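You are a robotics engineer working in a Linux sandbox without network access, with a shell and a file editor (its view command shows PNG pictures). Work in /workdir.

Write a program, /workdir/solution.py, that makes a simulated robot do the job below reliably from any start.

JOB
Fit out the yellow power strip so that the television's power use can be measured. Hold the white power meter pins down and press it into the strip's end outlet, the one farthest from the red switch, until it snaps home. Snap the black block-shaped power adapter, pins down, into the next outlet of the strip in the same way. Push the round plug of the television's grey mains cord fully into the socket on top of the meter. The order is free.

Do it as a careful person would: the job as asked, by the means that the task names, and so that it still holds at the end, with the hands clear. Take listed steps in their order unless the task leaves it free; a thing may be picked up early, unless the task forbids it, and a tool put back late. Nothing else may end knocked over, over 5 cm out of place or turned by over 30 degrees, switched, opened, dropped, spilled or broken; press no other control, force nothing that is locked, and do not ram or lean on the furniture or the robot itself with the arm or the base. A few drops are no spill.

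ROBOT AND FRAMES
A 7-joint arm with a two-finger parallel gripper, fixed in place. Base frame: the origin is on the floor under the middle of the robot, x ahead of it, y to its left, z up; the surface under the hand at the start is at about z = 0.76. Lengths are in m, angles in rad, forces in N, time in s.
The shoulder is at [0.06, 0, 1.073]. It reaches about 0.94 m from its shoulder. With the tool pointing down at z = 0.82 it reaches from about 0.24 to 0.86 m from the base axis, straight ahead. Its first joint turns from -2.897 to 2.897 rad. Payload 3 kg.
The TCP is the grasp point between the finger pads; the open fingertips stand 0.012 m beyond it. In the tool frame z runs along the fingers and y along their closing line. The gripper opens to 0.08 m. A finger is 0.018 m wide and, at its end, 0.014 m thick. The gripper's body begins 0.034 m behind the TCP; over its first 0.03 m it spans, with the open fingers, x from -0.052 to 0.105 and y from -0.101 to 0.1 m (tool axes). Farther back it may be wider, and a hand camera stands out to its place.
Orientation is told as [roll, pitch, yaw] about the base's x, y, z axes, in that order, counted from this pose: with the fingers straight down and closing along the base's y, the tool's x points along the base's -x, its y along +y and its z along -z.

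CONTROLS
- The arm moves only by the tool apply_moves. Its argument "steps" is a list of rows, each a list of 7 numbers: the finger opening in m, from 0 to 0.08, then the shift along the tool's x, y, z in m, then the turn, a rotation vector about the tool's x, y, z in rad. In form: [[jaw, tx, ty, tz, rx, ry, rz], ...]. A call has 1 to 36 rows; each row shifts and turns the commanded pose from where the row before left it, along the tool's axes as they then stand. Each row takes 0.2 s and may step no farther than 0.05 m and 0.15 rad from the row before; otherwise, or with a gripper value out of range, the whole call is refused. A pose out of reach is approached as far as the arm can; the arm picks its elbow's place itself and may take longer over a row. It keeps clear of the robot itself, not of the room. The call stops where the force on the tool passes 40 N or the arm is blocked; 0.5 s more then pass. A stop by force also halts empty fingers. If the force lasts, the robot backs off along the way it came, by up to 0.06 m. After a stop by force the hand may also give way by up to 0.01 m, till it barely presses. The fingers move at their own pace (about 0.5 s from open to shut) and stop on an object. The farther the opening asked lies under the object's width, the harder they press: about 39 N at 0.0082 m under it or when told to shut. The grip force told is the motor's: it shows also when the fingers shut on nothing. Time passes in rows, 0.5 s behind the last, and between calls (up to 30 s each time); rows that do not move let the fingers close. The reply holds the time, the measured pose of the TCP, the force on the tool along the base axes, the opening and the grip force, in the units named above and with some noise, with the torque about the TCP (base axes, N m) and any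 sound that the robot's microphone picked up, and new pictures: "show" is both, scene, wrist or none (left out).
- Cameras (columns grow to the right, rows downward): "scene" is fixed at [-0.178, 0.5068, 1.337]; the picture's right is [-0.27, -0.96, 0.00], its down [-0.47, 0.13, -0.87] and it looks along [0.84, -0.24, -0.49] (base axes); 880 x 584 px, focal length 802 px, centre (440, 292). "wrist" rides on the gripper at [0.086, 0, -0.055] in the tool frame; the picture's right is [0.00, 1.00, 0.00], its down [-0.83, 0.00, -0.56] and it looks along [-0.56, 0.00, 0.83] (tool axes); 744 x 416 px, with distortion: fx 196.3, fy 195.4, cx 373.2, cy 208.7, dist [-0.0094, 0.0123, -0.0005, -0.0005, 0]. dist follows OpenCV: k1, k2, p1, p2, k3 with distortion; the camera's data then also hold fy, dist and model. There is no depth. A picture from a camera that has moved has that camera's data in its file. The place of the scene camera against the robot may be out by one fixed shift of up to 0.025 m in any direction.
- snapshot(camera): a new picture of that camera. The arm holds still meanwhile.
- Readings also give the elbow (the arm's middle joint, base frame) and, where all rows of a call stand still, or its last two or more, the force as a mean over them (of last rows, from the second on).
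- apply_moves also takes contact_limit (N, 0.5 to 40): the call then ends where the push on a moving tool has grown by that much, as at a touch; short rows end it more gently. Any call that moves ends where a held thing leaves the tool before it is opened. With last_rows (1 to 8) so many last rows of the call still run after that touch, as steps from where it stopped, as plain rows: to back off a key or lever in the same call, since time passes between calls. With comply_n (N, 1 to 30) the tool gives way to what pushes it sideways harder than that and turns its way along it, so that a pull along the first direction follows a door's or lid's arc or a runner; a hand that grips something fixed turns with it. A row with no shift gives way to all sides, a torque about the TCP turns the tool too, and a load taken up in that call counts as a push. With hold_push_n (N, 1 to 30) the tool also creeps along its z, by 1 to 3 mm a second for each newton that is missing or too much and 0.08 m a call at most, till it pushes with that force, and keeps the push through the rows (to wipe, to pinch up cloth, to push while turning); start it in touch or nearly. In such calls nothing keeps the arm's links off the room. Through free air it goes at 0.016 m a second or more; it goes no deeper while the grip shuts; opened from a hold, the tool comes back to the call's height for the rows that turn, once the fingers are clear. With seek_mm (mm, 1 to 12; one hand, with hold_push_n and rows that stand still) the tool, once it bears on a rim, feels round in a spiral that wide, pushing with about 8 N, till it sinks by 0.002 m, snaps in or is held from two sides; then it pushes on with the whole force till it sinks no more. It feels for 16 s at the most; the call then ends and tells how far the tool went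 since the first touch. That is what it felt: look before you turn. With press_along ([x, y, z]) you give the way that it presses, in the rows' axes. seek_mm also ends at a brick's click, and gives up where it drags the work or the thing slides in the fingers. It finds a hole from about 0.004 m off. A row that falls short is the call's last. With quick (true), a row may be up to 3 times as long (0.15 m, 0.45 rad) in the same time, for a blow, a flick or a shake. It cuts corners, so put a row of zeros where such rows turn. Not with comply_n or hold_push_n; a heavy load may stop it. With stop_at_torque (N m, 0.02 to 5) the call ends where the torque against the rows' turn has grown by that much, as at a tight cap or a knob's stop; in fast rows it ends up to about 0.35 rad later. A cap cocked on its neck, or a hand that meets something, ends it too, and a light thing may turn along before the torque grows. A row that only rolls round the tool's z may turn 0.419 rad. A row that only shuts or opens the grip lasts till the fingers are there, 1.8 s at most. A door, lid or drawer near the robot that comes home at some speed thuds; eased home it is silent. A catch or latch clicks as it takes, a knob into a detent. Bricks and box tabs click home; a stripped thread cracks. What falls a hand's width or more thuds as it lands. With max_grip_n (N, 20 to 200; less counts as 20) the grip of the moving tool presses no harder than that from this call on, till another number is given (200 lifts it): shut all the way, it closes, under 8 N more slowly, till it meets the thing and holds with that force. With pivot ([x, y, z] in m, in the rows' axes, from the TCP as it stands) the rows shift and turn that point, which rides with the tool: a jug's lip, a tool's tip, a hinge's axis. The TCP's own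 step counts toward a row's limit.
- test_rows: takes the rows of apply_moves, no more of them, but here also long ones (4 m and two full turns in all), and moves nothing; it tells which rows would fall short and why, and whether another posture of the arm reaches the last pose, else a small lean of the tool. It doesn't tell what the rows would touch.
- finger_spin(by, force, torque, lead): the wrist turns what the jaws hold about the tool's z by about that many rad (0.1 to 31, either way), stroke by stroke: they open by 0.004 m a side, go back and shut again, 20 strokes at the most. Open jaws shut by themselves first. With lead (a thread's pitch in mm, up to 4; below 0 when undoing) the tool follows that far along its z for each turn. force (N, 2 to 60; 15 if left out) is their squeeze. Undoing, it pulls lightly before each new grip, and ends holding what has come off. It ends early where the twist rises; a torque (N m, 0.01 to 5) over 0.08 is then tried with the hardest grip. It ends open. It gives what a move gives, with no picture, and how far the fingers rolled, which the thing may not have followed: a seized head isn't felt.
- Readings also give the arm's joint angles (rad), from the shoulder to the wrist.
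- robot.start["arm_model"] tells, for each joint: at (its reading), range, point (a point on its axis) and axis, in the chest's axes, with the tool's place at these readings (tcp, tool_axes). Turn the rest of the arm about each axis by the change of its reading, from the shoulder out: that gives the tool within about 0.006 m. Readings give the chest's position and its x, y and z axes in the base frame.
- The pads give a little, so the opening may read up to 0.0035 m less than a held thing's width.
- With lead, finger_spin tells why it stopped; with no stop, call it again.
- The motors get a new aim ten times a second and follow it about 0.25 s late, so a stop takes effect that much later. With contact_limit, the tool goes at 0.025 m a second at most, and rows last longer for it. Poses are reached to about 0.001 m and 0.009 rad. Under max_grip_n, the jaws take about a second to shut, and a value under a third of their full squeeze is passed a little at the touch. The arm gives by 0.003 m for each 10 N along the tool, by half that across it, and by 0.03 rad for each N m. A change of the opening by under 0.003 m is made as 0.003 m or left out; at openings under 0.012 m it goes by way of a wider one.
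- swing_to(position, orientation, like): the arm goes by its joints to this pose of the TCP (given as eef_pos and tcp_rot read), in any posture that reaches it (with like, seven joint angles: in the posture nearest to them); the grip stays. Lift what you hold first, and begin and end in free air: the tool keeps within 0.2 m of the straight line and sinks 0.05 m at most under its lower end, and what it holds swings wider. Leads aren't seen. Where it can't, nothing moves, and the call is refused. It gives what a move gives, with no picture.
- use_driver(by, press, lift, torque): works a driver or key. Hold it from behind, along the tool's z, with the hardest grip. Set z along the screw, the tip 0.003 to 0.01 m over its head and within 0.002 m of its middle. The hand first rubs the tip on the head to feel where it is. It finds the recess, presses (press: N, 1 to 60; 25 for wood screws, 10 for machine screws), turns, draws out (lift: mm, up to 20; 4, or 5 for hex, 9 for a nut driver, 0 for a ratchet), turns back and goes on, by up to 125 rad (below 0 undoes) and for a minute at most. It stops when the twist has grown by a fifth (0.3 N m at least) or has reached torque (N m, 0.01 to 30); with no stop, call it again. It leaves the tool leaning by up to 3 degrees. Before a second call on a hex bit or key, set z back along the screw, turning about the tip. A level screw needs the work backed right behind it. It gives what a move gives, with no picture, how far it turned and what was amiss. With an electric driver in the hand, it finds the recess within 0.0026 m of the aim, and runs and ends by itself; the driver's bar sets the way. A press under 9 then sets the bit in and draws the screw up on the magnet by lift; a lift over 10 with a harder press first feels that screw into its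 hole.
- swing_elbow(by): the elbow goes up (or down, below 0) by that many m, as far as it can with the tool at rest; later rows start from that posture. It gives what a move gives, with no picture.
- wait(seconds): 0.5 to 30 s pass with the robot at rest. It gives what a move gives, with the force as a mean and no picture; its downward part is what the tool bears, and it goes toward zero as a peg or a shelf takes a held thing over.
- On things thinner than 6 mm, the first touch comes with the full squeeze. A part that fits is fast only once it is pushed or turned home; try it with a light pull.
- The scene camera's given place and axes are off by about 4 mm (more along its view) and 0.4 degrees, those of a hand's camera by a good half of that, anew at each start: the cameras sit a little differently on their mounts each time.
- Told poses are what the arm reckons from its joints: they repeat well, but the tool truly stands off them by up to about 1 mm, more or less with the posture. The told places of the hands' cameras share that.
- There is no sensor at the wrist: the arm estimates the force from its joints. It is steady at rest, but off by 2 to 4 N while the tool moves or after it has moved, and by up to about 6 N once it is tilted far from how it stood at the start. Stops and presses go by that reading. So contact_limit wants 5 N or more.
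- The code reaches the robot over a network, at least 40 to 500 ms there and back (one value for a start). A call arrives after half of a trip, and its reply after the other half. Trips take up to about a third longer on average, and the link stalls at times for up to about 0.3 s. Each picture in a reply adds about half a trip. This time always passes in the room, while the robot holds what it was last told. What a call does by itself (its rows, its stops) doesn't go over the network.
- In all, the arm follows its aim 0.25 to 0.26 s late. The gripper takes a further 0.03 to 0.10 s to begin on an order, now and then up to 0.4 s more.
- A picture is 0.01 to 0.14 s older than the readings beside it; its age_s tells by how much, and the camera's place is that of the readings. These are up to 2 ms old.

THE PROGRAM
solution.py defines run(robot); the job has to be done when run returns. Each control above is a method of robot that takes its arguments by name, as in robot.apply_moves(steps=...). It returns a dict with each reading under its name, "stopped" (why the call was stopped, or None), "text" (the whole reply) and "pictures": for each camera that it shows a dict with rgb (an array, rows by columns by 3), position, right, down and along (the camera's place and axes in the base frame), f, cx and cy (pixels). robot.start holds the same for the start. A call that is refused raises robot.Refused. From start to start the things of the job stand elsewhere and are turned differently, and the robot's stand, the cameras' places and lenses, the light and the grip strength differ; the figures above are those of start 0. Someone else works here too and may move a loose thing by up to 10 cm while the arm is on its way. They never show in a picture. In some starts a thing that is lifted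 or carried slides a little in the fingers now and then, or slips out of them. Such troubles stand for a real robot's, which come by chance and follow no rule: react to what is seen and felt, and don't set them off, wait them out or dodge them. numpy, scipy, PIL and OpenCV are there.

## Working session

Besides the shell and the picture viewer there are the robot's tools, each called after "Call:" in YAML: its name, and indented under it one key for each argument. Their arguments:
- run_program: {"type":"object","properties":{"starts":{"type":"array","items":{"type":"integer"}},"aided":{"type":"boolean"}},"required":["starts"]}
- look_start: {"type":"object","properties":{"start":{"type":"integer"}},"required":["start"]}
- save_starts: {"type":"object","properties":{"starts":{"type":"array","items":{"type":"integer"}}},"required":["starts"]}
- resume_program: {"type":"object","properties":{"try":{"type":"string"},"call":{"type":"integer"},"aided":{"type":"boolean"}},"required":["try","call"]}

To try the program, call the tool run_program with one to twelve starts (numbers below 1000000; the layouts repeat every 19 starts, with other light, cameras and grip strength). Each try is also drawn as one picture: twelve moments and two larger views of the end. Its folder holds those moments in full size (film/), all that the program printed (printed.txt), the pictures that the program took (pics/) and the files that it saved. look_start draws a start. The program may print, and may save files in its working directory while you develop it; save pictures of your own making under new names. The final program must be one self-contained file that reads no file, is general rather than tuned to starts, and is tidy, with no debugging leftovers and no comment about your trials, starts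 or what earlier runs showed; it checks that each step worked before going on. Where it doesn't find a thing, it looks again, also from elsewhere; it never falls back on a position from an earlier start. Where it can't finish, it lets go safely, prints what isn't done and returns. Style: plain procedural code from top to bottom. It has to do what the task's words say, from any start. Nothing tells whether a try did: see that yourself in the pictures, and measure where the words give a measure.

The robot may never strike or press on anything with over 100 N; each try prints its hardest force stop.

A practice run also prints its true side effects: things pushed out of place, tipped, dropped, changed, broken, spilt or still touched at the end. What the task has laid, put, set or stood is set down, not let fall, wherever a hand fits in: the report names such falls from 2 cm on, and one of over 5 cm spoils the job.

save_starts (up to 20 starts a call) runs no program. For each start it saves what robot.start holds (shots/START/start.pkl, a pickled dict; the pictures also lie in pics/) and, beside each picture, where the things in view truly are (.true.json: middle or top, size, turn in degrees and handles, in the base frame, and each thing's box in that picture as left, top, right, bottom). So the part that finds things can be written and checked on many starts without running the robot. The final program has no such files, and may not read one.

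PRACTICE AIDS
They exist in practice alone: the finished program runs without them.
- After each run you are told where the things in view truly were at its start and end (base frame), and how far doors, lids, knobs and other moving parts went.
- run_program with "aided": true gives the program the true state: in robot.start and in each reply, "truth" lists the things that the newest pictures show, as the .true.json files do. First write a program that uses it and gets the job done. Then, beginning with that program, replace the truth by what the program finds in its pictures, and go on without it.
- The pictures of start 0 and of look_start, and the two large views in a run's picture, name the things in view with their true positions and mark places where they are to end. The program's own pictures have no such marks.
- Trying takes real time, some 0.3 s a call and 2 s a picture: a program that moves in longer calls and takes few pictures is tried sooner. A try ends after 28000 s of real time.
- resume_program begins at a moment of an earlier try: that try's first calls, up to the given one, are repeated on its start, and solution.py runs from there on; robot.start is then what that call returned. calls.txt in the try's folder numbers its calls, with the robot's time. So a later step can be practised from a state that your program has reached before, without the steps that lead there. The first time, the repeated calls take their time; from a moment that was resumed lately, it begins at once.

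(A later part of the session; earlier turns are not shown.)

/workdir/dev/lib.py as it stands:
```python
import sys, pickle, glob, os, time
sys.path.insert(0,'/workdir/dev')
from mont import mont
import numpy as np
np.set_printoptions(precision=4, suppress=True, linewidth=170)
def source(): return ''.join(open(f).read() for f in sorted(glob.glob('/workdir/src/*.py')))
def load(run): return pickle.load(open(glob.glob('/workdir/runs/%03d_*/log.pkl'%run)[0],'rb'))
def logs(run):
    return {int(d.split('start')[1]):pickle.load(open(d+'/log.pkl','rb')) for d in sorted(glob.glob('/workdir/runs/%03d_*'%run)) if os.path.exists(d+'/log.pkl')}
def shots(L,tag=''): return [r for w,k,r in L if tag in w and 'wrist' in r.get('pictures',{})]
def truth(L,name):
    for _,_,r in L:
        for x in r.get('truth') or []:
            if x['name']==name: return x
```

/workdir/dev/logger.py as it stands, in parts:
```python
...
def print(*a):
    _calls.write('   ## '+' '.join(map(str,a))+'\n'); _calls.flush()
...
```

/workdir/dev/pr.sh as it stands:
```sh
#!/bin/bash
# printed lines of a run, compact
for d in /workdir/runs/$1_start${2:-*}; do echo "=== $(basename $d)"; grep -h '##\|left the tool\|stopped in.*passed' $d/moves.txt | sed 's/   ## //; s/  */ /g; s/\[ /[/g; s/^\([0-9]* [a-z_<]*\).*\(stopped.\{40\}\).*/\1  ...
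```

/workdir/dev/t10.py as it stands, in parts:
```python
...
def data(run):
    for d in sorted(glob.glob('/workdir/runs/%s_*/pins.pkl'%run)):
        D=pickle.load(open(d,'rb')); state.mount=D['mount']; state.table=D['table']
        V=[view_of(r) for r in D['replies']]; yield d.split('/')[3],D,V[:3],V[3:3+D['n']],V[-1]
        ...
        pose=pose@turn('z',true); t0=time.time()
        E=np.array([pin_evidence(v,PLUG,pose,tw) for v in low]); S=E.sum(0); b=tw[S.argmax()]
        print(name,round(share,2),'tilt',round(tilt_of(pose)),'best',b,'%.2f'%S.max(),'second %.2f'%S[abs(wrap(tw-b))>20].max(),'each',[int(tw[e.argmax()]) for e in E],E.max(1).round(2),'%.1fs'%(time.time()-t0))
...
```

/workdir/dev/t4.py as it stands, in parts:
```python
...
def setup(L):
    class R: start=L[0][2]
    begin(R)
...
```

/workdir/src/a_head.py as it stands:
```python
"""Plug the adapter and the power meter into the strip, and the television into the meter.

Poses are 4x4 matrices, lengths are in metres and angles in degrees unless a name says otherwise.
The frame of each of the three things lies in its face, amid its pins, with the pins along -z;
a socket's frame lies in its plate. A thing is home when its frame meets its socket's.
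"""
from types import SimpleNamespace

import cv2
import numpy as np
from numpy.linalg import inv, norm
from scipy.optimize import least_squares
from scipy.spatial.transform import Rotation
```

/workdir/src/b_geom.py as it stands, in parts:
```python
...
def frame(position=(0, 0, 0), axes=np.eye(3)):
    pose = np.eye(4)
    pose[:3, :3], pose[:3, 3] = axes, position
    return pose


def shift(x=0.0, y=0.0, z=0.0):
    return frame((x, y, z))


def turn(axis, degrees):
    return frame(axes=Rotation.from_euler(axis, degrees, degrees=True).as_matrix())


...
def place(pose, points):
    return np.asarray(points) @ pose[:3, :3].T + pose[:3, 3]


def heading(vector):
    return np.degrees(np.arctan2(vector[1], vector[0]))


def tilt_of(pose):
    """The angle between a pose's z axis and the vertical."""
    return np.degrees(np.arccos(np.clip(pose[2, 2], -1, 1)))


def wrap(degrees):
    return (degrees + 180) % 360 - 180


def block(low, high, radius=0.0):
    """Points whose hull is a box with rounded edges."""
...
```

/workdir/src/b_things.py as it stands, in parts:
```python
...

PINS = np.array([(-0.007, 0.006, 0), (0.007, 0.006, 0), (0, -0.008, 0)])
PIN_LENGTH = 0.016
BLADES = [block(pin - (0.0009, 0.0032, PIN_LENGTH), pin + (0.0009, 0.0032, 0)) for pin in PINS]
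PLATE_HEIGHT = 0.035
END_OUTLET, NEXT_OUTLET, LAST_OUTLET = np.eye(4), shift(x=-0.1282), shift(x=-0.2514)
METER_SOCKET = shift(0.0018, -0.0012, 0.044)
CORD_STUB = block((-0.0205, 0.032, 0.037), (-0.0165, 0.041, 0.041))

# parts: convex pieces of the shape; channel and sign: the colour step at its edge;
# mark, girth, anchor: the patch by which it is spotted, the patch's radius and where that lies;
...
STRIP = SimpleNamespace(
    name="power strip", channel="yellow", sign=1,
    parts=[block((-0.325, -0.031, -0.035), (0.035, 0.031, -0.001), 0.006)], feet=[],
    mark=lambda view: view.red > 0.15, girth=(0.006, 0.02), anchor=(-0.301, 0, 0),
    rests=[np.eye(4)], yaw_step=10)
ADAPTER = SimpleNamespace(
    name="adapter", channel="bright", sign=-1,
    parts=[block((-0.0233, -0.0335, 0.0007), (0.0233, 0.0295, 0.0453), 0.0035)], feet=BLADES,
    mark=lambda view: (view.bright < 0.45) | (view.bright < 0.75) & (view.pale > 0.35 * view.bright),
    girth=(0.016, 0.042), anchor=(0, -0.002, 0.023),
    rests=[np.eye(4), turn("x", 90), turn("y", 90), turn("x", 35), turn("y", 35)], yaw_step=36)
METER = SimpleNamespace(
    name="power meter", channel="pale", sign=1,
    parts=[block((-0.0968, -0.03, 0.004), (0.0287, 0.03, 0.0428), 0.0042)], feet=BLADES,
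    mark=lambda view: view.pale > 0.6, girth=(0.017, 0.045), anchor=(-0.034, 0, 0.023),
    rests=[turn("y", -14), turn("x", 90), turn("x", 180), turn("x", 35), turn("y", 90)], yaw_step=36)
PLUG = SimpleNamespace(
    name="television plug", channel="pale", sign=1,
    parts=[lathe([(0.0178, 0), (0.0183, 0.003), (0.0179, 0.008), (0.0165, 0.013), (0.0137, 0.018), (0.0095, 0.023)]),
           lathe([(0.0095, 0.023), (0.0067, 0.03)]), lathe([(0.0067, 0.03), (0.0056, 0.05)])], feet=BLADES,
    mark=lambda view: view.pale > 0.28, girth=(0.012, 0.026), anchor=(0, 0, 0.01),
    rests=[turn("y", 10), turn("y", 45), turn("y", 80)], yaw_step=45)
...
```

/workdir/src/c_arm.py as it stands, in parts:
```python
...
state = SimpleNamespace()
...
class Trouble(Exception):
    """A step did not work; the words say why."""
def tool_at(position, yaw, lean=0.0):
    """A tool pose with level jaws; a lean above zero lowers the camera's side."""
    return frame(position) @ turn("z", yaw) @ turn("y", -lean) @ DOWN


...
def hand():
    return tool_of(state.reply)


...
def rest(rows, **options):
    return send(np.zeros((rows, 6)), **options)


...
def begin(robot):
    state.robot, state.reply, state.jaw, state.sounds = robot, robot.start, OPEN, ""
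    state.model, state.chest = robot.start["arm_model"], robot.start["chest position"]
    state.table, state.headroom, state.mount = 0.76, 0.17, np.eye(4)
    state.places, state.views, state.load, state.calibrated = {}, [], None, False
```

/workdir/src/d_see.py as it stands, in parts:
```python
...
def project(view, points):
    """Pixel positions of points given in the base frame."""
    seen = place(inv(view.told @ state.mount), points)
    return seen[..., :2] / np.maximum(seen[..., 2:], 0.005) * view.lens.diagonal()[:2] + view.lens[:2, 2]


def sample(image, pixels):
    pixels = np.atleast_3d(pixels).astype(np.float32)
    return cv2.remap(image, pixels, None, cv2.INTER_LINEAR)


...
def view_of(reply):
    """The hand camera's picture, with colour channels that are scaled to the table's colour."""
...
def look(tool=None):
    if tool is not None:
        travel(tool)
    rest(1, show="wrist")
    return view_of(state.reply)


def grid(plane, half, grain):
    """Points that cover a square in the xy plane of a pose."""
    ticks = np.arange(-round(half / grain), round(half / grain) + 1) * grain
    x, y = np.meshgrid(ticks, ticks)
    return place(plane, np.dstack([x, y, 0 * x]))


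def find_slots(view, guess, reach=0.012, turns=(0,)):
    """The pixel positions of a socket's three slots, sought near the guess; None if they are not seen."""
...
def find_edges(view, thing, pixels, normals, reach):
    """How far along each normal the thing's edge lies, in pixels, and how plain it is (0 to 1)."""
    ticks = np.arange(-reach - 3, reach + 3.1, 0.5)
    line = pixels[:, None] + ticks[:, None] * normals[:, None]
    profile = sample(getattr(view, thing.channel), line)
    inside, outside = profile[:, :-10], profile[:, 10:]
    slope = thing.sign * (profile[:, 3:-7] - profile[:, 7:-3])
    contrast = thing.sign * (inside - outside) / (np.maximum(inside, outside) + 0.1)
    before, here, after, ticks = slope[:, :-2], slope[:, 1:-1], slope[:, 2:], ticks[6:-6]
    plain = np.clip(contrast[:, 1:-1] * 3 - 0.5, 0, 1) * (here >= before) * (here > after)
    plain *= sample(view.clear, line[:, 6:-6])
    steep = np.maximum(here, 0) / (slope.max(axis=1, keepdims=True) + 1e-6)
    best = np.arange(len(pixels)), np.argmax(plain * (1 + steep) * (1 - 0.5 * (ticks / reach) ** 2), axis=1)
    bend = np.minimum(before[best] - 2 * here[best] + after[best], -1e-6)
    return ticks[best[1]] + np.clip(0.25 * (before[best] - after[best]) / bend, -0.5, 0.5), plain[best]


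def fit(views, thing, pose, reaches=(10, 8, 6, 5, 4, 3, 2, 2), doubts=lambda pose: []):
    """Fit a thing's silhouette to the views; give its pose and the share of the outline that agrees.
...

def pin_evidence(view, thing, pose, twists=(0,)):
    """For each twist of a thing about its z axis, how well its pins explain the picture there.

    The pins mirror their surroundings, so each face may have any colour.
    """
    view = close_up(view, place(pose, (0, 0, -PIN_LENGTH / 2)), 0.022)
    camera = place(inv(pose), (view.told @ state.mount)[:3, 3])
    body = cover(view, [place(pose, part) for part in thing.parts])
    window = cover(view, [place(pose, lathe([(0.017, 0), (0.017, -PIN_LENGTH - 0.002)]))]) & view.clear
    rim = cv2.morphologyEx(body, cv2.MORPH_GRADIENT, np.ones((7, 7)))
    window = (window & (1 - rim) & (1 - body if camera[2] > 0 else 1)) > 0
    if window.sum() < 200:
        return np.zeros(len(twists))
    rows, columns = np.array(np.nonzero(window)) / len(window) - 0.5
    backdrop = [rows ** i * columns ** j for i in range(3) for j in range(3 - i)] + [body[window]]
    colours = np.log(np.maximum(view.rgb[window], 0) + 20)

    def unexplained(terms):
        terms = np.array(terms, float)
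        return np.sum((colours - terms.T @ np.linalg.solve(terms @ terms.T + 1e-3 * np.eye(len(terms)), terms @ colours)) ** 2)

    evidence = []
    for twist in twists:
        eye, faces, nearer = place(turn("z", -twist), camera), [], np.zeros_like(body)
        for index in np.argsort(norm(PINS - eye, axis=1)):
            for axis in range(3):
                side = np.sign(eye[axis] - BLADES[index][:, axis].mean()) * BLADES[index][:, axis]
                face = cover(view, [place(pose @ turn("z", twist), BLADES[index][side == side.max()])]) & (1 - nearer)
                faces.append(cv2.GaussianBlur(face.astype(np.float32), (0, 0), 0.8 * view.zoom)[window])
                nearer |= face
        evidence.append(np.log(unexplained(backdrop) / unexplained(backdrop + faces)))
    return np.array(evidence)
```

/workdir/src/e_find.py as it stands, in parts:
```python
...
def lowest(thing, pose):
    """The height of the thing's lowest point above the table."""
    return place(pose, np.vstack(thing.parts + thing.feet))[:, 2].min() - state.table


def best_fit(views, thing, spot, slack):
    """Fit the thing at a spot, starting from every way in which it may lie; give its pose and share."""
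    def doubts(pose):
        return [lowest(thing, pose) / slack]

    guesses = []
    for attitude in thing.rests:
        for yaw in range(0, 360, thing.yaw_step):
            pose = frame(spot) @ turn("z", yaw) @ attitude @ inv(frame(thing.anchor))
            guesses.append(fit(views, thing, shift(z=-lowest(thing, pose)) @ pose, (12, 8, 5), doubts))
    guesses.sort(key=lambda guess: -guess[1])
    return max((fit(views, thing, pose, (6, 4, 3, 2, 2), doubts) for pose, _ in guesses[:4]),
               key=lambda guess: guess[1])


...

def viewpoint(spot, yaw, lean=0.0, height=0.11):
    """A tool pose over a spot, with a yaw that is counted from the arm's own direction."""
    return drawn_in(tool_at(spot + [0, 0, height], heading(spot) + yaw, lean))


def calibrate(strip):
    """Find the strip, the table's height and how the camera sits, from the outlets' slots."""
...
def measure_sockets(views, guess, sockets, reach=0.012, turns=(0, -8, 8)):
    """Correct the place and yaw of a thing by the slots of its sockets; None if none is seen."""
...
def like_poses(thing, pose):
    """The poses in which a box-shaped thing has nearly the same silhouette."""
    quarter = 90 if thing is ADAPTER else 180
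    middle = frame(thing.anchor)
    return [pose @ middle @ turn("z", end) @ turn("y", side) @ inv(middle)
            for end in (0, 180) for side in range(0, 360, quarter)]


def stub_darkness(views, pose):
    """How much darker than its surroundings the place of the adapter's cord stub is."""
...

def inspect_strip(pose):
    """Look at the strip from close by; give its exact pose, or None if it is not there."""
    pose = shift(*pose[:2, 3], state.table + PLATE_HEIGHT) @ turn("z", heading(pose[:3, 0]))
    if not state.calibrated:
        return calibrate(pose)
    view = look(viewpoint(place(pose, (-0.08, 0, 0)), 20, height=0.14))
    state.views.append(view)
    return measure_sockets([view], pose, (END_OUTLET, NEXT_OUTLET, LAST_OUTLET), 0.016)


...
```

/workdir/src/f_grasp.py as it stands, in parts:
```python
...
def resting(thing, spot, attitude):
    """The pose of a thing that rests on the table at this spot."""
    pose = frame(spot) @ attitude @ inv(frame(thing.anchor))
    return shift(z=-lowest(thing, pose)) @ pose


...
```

View /workdir/v/a.png

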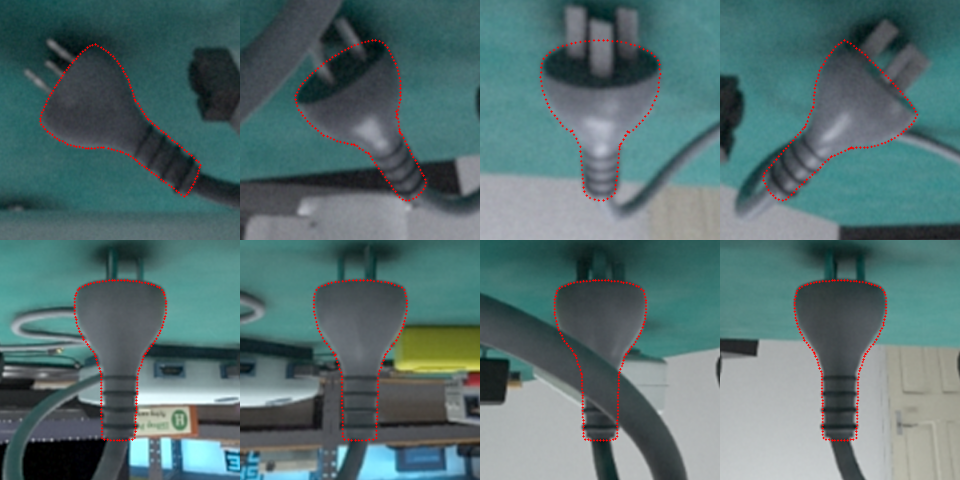

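```bash
cd /workdir; python3 - <<'E'
p='src/b_things.py'; s=open(p).read()
s=s.replace("(-0.007, 0.006, 0), (0.007, 0.006, 0), (0, -0.008, 0)","(-0.007, 0.0054, 0), (0.007, 0.0054, 0), (0, -0.0086, 0)")
s=s.replace("block(pin - (0.0009, 0.0032, PIN_LENGTH), pin + (0.0009, 0.0032, 0))","block(pin - (0.0009, 0.003, 0.0155), pin + (0.0009, 0.003, 0))")
s=s.replace("(-0.0233, -0.0335, 0.0007), (0.0233, 0.0295, 0.0453)","(-0.0233, -0.0341, 0.0007), (0.0233, 0.0289, 0.0453)")
s=s.replace("shift(0.0018, -0.0012, 0.044)","shift(0.0018, -0.0003, 0.044)")
open(p,'w').write(s)
E
cd dev; cat > t12.py <<'E'
from t10 import *
import t4,re
G=t4.__dict__
C=[]
for run in sys.argv[1:]:
  for name,D,top,low,end in data(run):
    pose,share=fit(top+low,PLUG,D['pose'],(4,3,2,2)); tw=np.arange(-180,180,.5)
    true=tw[np.argmin([abs(wrap(heading((pose@turn('z',t))[:3,0])-D['truth']['yaw'])) for t in tw])]
    C.append((D['mount'],pose@turn('z',true),low,top))
src=source(); src=src[src.index('def pin_evidence'):]; src=src[:src.index('\n\n\n')]
def test(label,*subs):
    s=src
    for a,b in subs:
        assert a in s,a; s=s.replace(a,b)
    exec(s,G); out=[]; tw=np.arange(-180,180,3)
    for m,pose,low,_ in C:
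        state.mount=m; S=sum(G['pin_evidence'](v,PLUG,pose,tw) for v in low); b=tw[S.argmax()]
        out.append('%d %.2f/%.2f'%(b,S.max(),S[abs(wrap(tw-b))>20].max()))
    print(label,' | '.join(out))
test('base')
o=lambda n:('range(3) for j in range(3 - i)','range(%d) for j in range(%d - i)'%(n,n))
test('ord4',o(4),('1e-3','1e-6')); test('ord5',o(5),('1e-3','1e-6'))
test('blur.5',o(4),('1e-3','1e-6'),('0.8 * view','0.5 * view')); test('blur1.1',o(4),('1e-3','1e-6'),('0.8 * view','1.1 * view'))
test('denoise',o(4),('1e-3','1e-6'),('view.rgb[window]','cv2.GaussianBlur(view.rgb,(0,0),0.6*view.zoom)[window]'),('0.8 * view','1.0 * view'))
test('narrow',o(4),('1e-3','1e-6'),('(0.017, 0), (0.017, -PIN_LENGTH - 0.002)','(0.014, 0), (0.014, -PIN_LENGTH + 0.001)'))
E
python3 t12.py 018
```

```text
base 0 3.48/2.29 | 0 4.00/2.11 | 0 1.91/1.49 | 0 3.12/2.55
ord4 0 3.88/2.42 | 0 4.77/2.55 | 0 3.13/2.01 | 0 3.26/2.62
ord5 0 4.08/2.62 | 0 5.20/2.72 | 0 3.51/2.26 | 0 4.07/2.93
blur.5 0 3.47/2.09 | 0 4.05/2.23 | 0 2.75/1.82 | 0 3.02/2.34
blur1.1 0 4.00/2.68 | 0 5.17/2.95 | 0 3.28/2.10 | -6 3.46/2.90
denoise 0 4.22/2.79 | 0 5.15/2.83 | 0 3.28/2.14 | -6 3.46/2.89
narrow 0 4.67/3.17 | 0 5.54/3.08 | 0 4.10/2.62 | 0 4.66/3.57
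```

```bash
cd /workdir; python3 - <<'E'
p='src/d_see.py'; s=open(p).read()
s=s.replace("range(3) for j in range(3 - i)","range(5) for j in range(5 - i)").replace("1e-3 * np.eye(len(terms))","1e-6 * np.eye(len(terms))").replace("(0.017, 0), (0.017, -PIN_LENGTH - 0.002)","(0.015, 0), (0.015, -0.015)")
open(p,'w').write(s)
E
cat runs/010_start2/solution.py | sed -n '/^def run/,$p' | cut -c1-200 | head -30; grep -h 'plug' runs/01[01]_start2/printed.txt | cut -c1-170 | head -24; for r in 016 017; do dev/pr.sh $r '*' | grep 'press \|home?' | head -12; done
```

```text
def run(robot):
    init(robot,0.0)
    o=np.array([0.6705,0.5,0.853]); F=rz(-33)
    go([0.65,0.4,0.89],tool(140),tag='via')
    go(o+[0,0,0.02],tool(148),tag='over',still=2)
    def peck(dx,dy,da):
        t=o+F@[dx*1e-3,dy*1e-3,0.004]; R=tool(148+da)
        quiet(t,R); p0,R0=pose(S.r)
        S.r=robot.apply_moves(steps=[[0,0,0,0.002,0,0,0]]*6,contact_limit=6)
        t0=S.r['time_s']
        S.r=robot.apply_moves(steps=[[0,0,0,0.0,0,0,0]]*3,hold_push_n=4,seek_mm=4)
        p1,_=pose(S.r); 
        print('peck',dx,dy,da,'at',F.T@(p0-o)*1000,'yaw %.1f'%(np.degrees(S.r['tcp_rot'][2])-148),'->',F.T@(p1-o)*1000,S.r['force'],S.r.get('heard'),str(S.r['stopped'])[17:70],'%.1f'%(S.r['time_s']-t0
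        if not S.r['stopped']: print(S.r['text'][-300:])
        tp()
        quiet([p1[0],p1[1],o[2]+0.015],R,2)
        tp()
    for a in ((-1,-1.5,0),(2,2,0),(-3,1,0),(0,-1,4),(0,-1,-4),(0,-1,8),(0,-1,-8),(0,-1,12)): peck(*a)
    go(o+[0,0,0.02],tool(148),tag='over',show='both',still=2)
    save()
   plug [0.671, 0.495, 0.819] -34.0 5 [0.784, 0.854] tcp [0.6718, 0.4938, 0.8453] [0.3, 0.8, 2.9] [0.669, 0.496, 0.794]
   plug [0.671, 0.494, 0.841] -35.0 2 [0.808, 0.875] tcp [0.6717, 0.4939, 0.8679] [-1.5, 0.8, -3.9] [0.67, 0.494, 0.816]
   plug [0.673, 0.495, 0.818] -34.0 5 [0.783, 0.853] tcp [0.673, 0.4938, 0.8448] [1.2, 4.6, 2.9] [0.671, 0.497, 0.794]
   plug [0.674, 0.493, 0.84] -34.0 1 [0.807, 0.874] tcp [0.6735, 0.493, 0.8679] [0.4, -0.6, -4.0] [0.673, 0.493, 0.816]
   plug [0.669, 0.501, 0.819] -35.0 1 [0.785, 0.852] tcp [0.669, 0.5013, 0.8463] [-1.5, 0.6, 4.3] [0.668, 0.501, 0.794]
   plug [0.669, 0.502, 0.84] -34.0 0 [0.807, 0.874] tcp [0.6691, 0.5019, 0.8681] [-0.9, -1.6, -5.5] [0.668, 0.501, 0.815]
   plug [0.671, 0.497, 0.819] -36.0 1 [0.786, 0.852] tcp [0.6716, 0.4974, 0.8494] [1.5, 0.1, -1.0] [0.671, 0.497, 0.794]
   plug [0.672, 0.498, 0.838] -35.0 0 [0.805, 0.871] tcp [0.6714, 0.4978, 0.8681] [-2.3, -1.5, -2.9] [0.671, 0.497, 0.812]
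   plug [0.67, 0.498, 0.819] -36.0 1 [0.786, 0.852] tcp [0.6712, 0.4967, 0.8519] [1.1, -1.4, 2.3] [0.669, 0.497, 0.794]
   plug [0.67, 0.497, 0.835] -36.0 0 [0.802, 0.868] tcp [0.6716, 0.4963, 0.8686] [-0.6, -0.3, -2.3] [0.67, 0.497, 0.81]
   plug [0.669, 0.499, 0.819] -36.0 1 [0.786, 0.852] tcp [0.6698, 0.4985, 0.8529] [2.5, -2.1, 2.2] [0.669, 0.498, 0.794]
   plug [0.669, 0.499, 0.834] -36.0 1 [0.8, 0.867] tcp [0.6704, 0.4982, 0.8676] [-0.7, -0.4, -3.6] [0.669, 0.498, 0.808]
   plug [0.67, 0.499, 0.819] -35.0 1 [0.786, 0.852] tcp [0.6717, 0.4971, 0.8535] [-1.9, 3.2, 1.2] [0.669, 0.498, 0.794]
   plug [0.67, 0.498, 0.834] -35.0 1 [0.8, 0.867] tcp [0.6716, 0.4969, 0.8687] [-0.6, -2.4, -3.9] [0.669, 0.498, 0.808]
   plug [0.668, 0.498, 0.819] -35.0 0 [0.786, 0.852] tcp [0.6697, 0.4975, 0.8549] [0.5, 0.3, -0.5] [0.668, 0.497, 0.794]
   plug [0.668, 0.497, 0.833] -36.0 0 [0.8, 0.866] tcp [0.6695, 0.4971, 0.869] [-0.5, 0.8, -3.3] [0.668, 0.497, 0.808]
   plug [0.602, 0.27, 0.793] -72.0 5 [0.759, 0.828]
   plug [0.6, 0.276, 0.794] -72.0 20 [0.756, 0.831]
   plug [0.597, 0.281, 0.792] -72.0 33 [0.754, 0.83]
   plug [0.596, 0.282, 0.83] -72.0 33 [0.792, 0.868]
   plug [0.599, 0.278, 0.79] -67.0 42 [0.752, 0.827]
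   plug [0.6, 0.277, 0.785] -60.0 53 [0.749, 0.822]
   plug [0.599, 0.278, 0.818] -58.0 49 [0.78, 0.855]
home? [-60. -112.8 -19.9 0.7 -0.4 -12. ]
press 26 3.8 [0.6, 4.2, -0.3]
press 32 snap 0.2 [-0.6, 1.0, 1.0]
home? [-0.2 -0.7 0.5 0.3 0.1 -0.3]
home? [-48.2 -232.6 -17. -2.4 -14.6 -18.9]
home? [-60.5 -111.9 -19.9 0.1 -0. -12.3]
home? [-60.2 -112.4 -19.7 0.5 0.1 -12. ]
press 26 3.9 [2.7, 0.2, 0.2]
press 32 snap -0.1 [0.9, 0.7, 1.3]
home? [-1.6 0.5 0.2 -0.4 2.3 -0.3]
home? [-49.5 -233.5 -17.3 -3.1 -14.7 -19. ]
home? [-114.6 -308.5 -17.2 -4.1 -14.6 -31.1]
home? [-60.5 -112.6 -19.9 0.3 -0.4 -12.1]
home? [-36.9 -123.9 -12.1 9.5 89.3 -9.1]
home? [-36.3 -120.9 -12.2 10. 89.2 -9.5]
home? [-35.3 -118.2 -12.4 10.9 88.3 -10.5]
home? [-33.3 -114.8 -12.3 11.2 89.1 -10.7]
home? [-32.6 -110.9 -12.2 12.2 88.8 -12.1]
home? [-9.2 -113.6 10.5 -26.3 -176.5 1.1]
home? [-48.4 -233.7 -16.4 -2.3 -14.5 -18.8]
home? [-13.9 -216.8 -5.1 -88.1 16.4 -16.3]
home? [-59.9 -111.8 -20.1 0.4 -0.4 -12. ]
press 31 snap -0.2 [1.5, 2.4, 1.4]
home? [-4.2 -0.5 0.9 -0.3 7.2 0.2]
```

```bash
cd /workdir; python3 - <<'E'
p='src/b_things.py'; s=open(p).read()
s=s.replace('''METER_SOCKET = shift(0.0018, -0.0003, 0.044)
''','''METER_SOCKET = shift(0.0018, -0.0003, 0.044)
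SOCKETS = [END_OUTLET, NEXT_OUTLET, LAST_OUTLET, END_OUTLET @ METER_SOCKET]
''')
s=s.replace("# parts: convex pieces of the shape; channel and sign: the colour step at its edge;","# seat: where it belongs, in the strip's frame; parts: convex pieces of the shape;\n# channel and sign: the colour step at its edge (0: either way);")
s=s.replace('name="adapter", ','name="adapter", seat=NEXT_OUTLET, ').replace('name="power meter", ','name="power meter", seat=END_OUTLET, ')
s=s.replace('name="television plug", channel="pale", sign=1','name="television plug", seat=END_OUTLET @ METER_SOCKET, channel="pale", sign=0')
s=s.replace("girth=(0.016, 0.042)","girth=(0.014, 0.042)").replace("girth=(0.017, 0.045)","girth=(0.014, 0.045)")
open(p,'w').write(s)

p='src/c_arm.py'; s=open(p).read()
s=s.replace("0.76, 0.17, np.eye(4)","0.76, 0.2, np.eye(4)")
s=s.replace("state.places, state.views, state.load, state.calibrated = {}, [], None, False","state.places, state.views, state.load, state.calibrated = {}, deque(maxlen=12), None, False\n    state.home, state.blocked = [], []")
open(p,'w').write(s)
p='src/a_head.py'; s=open(p).read()
s=s.replace("from types import","from collections import deque\nfrom types import")
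open(p,'w').write(s)

p='src/d_see.py'; s=open(p).read()
s=s.replace('''    inside, outside = profile[:, :-10], profile[:, 10:]
    slope = thing.sign * (profile[:, 3:-7] - profile[:, 7:-3])
    contrast = thing.sign * (inside - outside)''','''    inside, outside = profile[:, :-10], profile[:, 10:]
    sign = thing.sign or np.where(profile[:, -1:] > 1.3 * profile[:, :1] + 0.2, -1, 1)
    slope = sign * (profile[:, 3:-7] - profile[:, 7:-3])
    contrast = sign * (inside - outside)''')
s=s.replace('''    rest(1, show="wrist")
    return view_of(state.reply)
''','''    rest(1, show="wrist")
    view = view_of(state.reply)
    if tool is not None:
        state.views.append(view)
    return view
''')
open(p,'w').write(s)

p='src/e_find.py'; s=open(p).read()
a=s.index('def best_fit('); b=s.index('def viewpoint(')
s=s[:a]+'''def resting(thing, spot, attitude, floor=0.0):
    """The pose of a thing that rests at this spot, on the table or on something as high as the floor."""
    pose = frame(spot) @ attitude @ inv(frame(thing.anchor))
    return shift(z=floor - lowest(thing, pose)) @ pose


def best_fit(views, thing, spot, floor=0.0):
    """Fit the thing at a spot, starting from every way in which it may lie; give its pose and share."""
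    def doubts(pose):
        return [(lowest(thing, pose) - floor) / (0.001 if len(views) == 1 else 0.008)]

    guesses = [fit(views, thing, resting(thing, spot, turn("z", yaw) @ attitude, floor), (12, 8, 5), doubts)
               for attitude in thing.rests for yaw in range(0, 360, thing.yaw_step)]
    guesses.sort(key=lambda guess: -guess[1])
    return max((fit(views, thing, pose, (6, 4, 3, 2, 2), doubts) for pose, _ in guesses[:4]),
               key=lambda guess: guess[1])


def spots(views, thing, middle, half):
    """Places level with the middle where the views show a patch of the thing's colour and size; nearest first."""
    grain = 0.002
    points = grid(frame(middle), half, grain)
    seen = sum(sample(view.clear, project(view, points)) for view in views)
    marked = sum(sample(thing.mark(view) * view.clear, project(view, points)) for view in views)
    patches = cv2.morphologyEx(np.uint8((marked == seen) & (seen > 0)), cv2.MORPH_CLOSE, np.ones((3, 3)))
    girth = cv2.GaussianBlur(cv2.distanceTransform(patches, cv2.DIST_L2, 5), (0, 0), 1) * grain
    peaks = (girth == cv2.dilate(girth, np.ones((21, 21)))) & (girth > thing.girth[0]) & (girth < thing.girth[1])
    found = []
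    for row, column in np.argwhere(peaks):
        spot, ring = points[row, column], int(2.2 * girth[row, column] / grain)
        around = patches[max(row - ring, 0):row + ring + 1, max(column - ring, 0):column + ring + 1]
        if 0.3 < norm(spot[:2]) < 0.95 and around.mean() < 0.65:
            found.append(spot)
    return sorted(found, key=lambda spot: norm(spot - middle))


def sightings(view, thing):
    """Poses that the thing may have in an overview, the likeliest first."""
    found = [best_fit([view], thing, spot) for spot in spots([view], thing, [*view.told[:2, 3], state.table + 0.03], 0.5)]
    return [pose for pose, share in sorted(found, key=lambda entry: -entry[1]) if share > 0.45]


'''+s[b:]
a=s.index('def inspect_strip(')
s=s[:a]+'''def right_way_round(views, thing, pose):
    """Tell by pins, slots and cord which of the like poses the adapter or the meter has; None if none fits."""
    def signs(pose):
        pins = [pin_evidence(view, thing, pose)[0] for view in views]
        worth = sum(evidence - 0.4 for evidence in pins if evidence)
        if thing is ADAPTER:
            return worth + 2 * stub_darkness(views, pose)
        facing = [view for view in views if (inv(pose @ METER_SOCKET) @ view.told)[2, 3] > 0.03]
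        return worth + sum(find_slots(view, pose @ METER_SOCKET, 0.004) is not None for view in facing)

    print("signs", np.round(sorted(map(signs, like_poses(thing, pose)))[::-1][:3], 2))
    pose = max(like_poses(thing, pose), key=signs)
    return fit(views, thing, pose, (4, 3, 2))[0] if signs(pose) > 0.25 else None


def inspect_strip(pose):
    """Look at the strip from close by; give its exact pose, or None if it is not there."""
    pose = shift(*pose[:2, 3], state.table + PLATE_HEIGHT) @ turn("z", heading(pose[:3, 0]))
    if not state.calibrated:
        return calibrate(pose)
    view = look(viewpoint(place(pose, (-0.1, 0, 0)), 20, height=0.16))
    return measure_sockets([view], pose, SOCKETS, 0.016)


def look_round(spot):
    return [look(viewpoint(spot, yaw, height=0.125)) for yaw in (160, 40, -80)]


def make_out(views, thing, spot):
    """The pose and share of the thing that the views show near a spot, on the table or on top of the others."""
    best = (None, 0.0)
    for floor in (0, PLATE_HEIGHT, PLATE_HEIGHT + METER_SOCKET[2, 3]):
        middle = np.r_[spot[:2], state.table + floor + 0.025]
        for near in spots(views, thing, middle, 0.16)[:2] or [middle]:
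            best = max(best, best_fit(views, thing, near, floor), key=lambda guess: guess[1])
            if best[1] > 0.75:
                return best
    return best


def inspect(thing, pose):
    """Look round the place of a pose from close by; give the thing's exact pose, or None if it is not there."""
    if thing is STRIP:
        return inspect_strip(pose)
    for _ in range(2):
        spot = place(pose, thing.anchor)
        views = look_round(spot)
        pose, share = make_out(views, thing, spot)
        print("inspect", thing.name, round(share, 2), pose is not None and (np.round(place(pose, thing.anchor), 3), round(tilt_of(pose)), round(lowest(thing, pose), 3)))
        if share < 0.45 or norm(place(pose, thing.anchor)[:2] - spot[:2]) < 0.04:
            break
    if share < 0.6:
        return None
    return pose if thing is PLUG else right_way_round(views, thing, pose)


def guesses_for(thing):
    """Where the thing was last known to be, and then what one overview after another shows."""
    if thing.name in state.places:
        yield state.places[thing.name]
    near = state.places.get(thing.name, state.places.get(STRIP.name, hand()))[:3, 3]
    for swing, radius in ((0, 0.52), (-20, 0.45), (15, 0.66), (-45, 0.6), (45, 0.45)):
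        azimuth = heading(near) + swing
        overview = look(tool_at(place(turn("z", azimuth), (radius, 0, state.table + 0.32)), azimuth + 180, -25))
        yield from sightings(overview, thing)[:2]


def note(thing, pose):
    """Keep a thing's pose in mind; what is plugged into the strip goes with the strip."""
    state.places[thing.name] = pose
    for seated in state.home:
        state.places[seated.name] = state.places[STRIP.name] @ seated.seat


def find(thing):
    for guess in guesses_for(thing):
        pose = inspect(thing, guess)
        if pose is not None:
            note(thing, pose)
            return pose
    raise Trouble(f"the {thing.name} was not found")


'''
open(p,'w').write(s)
E
cat > dev/t13.py <<'E'
# offline test of make_out / right_way_round on logged triples of close views
from t4 import *
import builtins
def triples(L):
    idx=[i for i,(w,k,r) in enumerate(L) if w.startswith('look<<listcomp><inspect') or w.startswith('look<inspect<')and 'inspect_strip' not in w]
    idx=[i for i in idx if 'wrist' in L[i][2].get('pictures',{})]
    return [idx[i:i+3] for i in range(0,len(idx)-2,3)]
def calib(L):
    setup(L); R=[r for w,k,r in L if 'calibrate' in w and 'wrist' in r.get('pictures',{})][:5]
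    it=iter(R); G=calibrate.__globals__; old=G['look']; G['look']=lambda t=None:view_of(next(it))
    t=truth(L,'right board outlet'); S=calibrate(frame(t['centre'])@turn('z',-33)); G['look']=old; return S
if __name__=='__main__':
  for s,L in logs(17).items():
    calib(L)
    for tr in triples(L):
        r=L[tr[1]][2]; spot=np.array(r['eef_pos'])-[0,0,.125]
        T={x['name']:x for x in r['truth']}
        for th,n in ((ADAPTER,'power adapter'),(METER,'power meter'),(PLUG,'television plug')):
            if n in T and norm(np.array(T[n]['centre'])[:2]-spot[:2])<0.05:
                key=(s,n,tuple(np.round(T[n]['centre'],2)))
                if key in globals().setdefault('done',set()): continue
                done.add(key)
                V=[view_of(L[i][2]) for i in tr]; t0=time.time(); p,sh=make_out(V,th,spot+[0.03,0.03,0]); t1=time.time()-t0
                print(s,tr[0],n,'%.2f %.0fs'%(sh,t1),'truth',T[n].get('tilt'),T[n]['yaw'],end=' ')
                if th is not PLUG: p=right_way_round(V,th,p)
                if p is not None: print('     ->',round(tilt_of(p)),round(heading(p[:3,0])))
E
cd dev; python3 t13.py 2>&1 | paste - - | cut -c1-150
```

```text
Traceback (most recent call last):	  File "/workdir/dev/t13.py", line 23, in <module>
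  File "<string>", line 646, in make_out	  File "<string>", line 511, in best_fit
TypeError: resting() takes 3 positional arguments but 4 were given	
```

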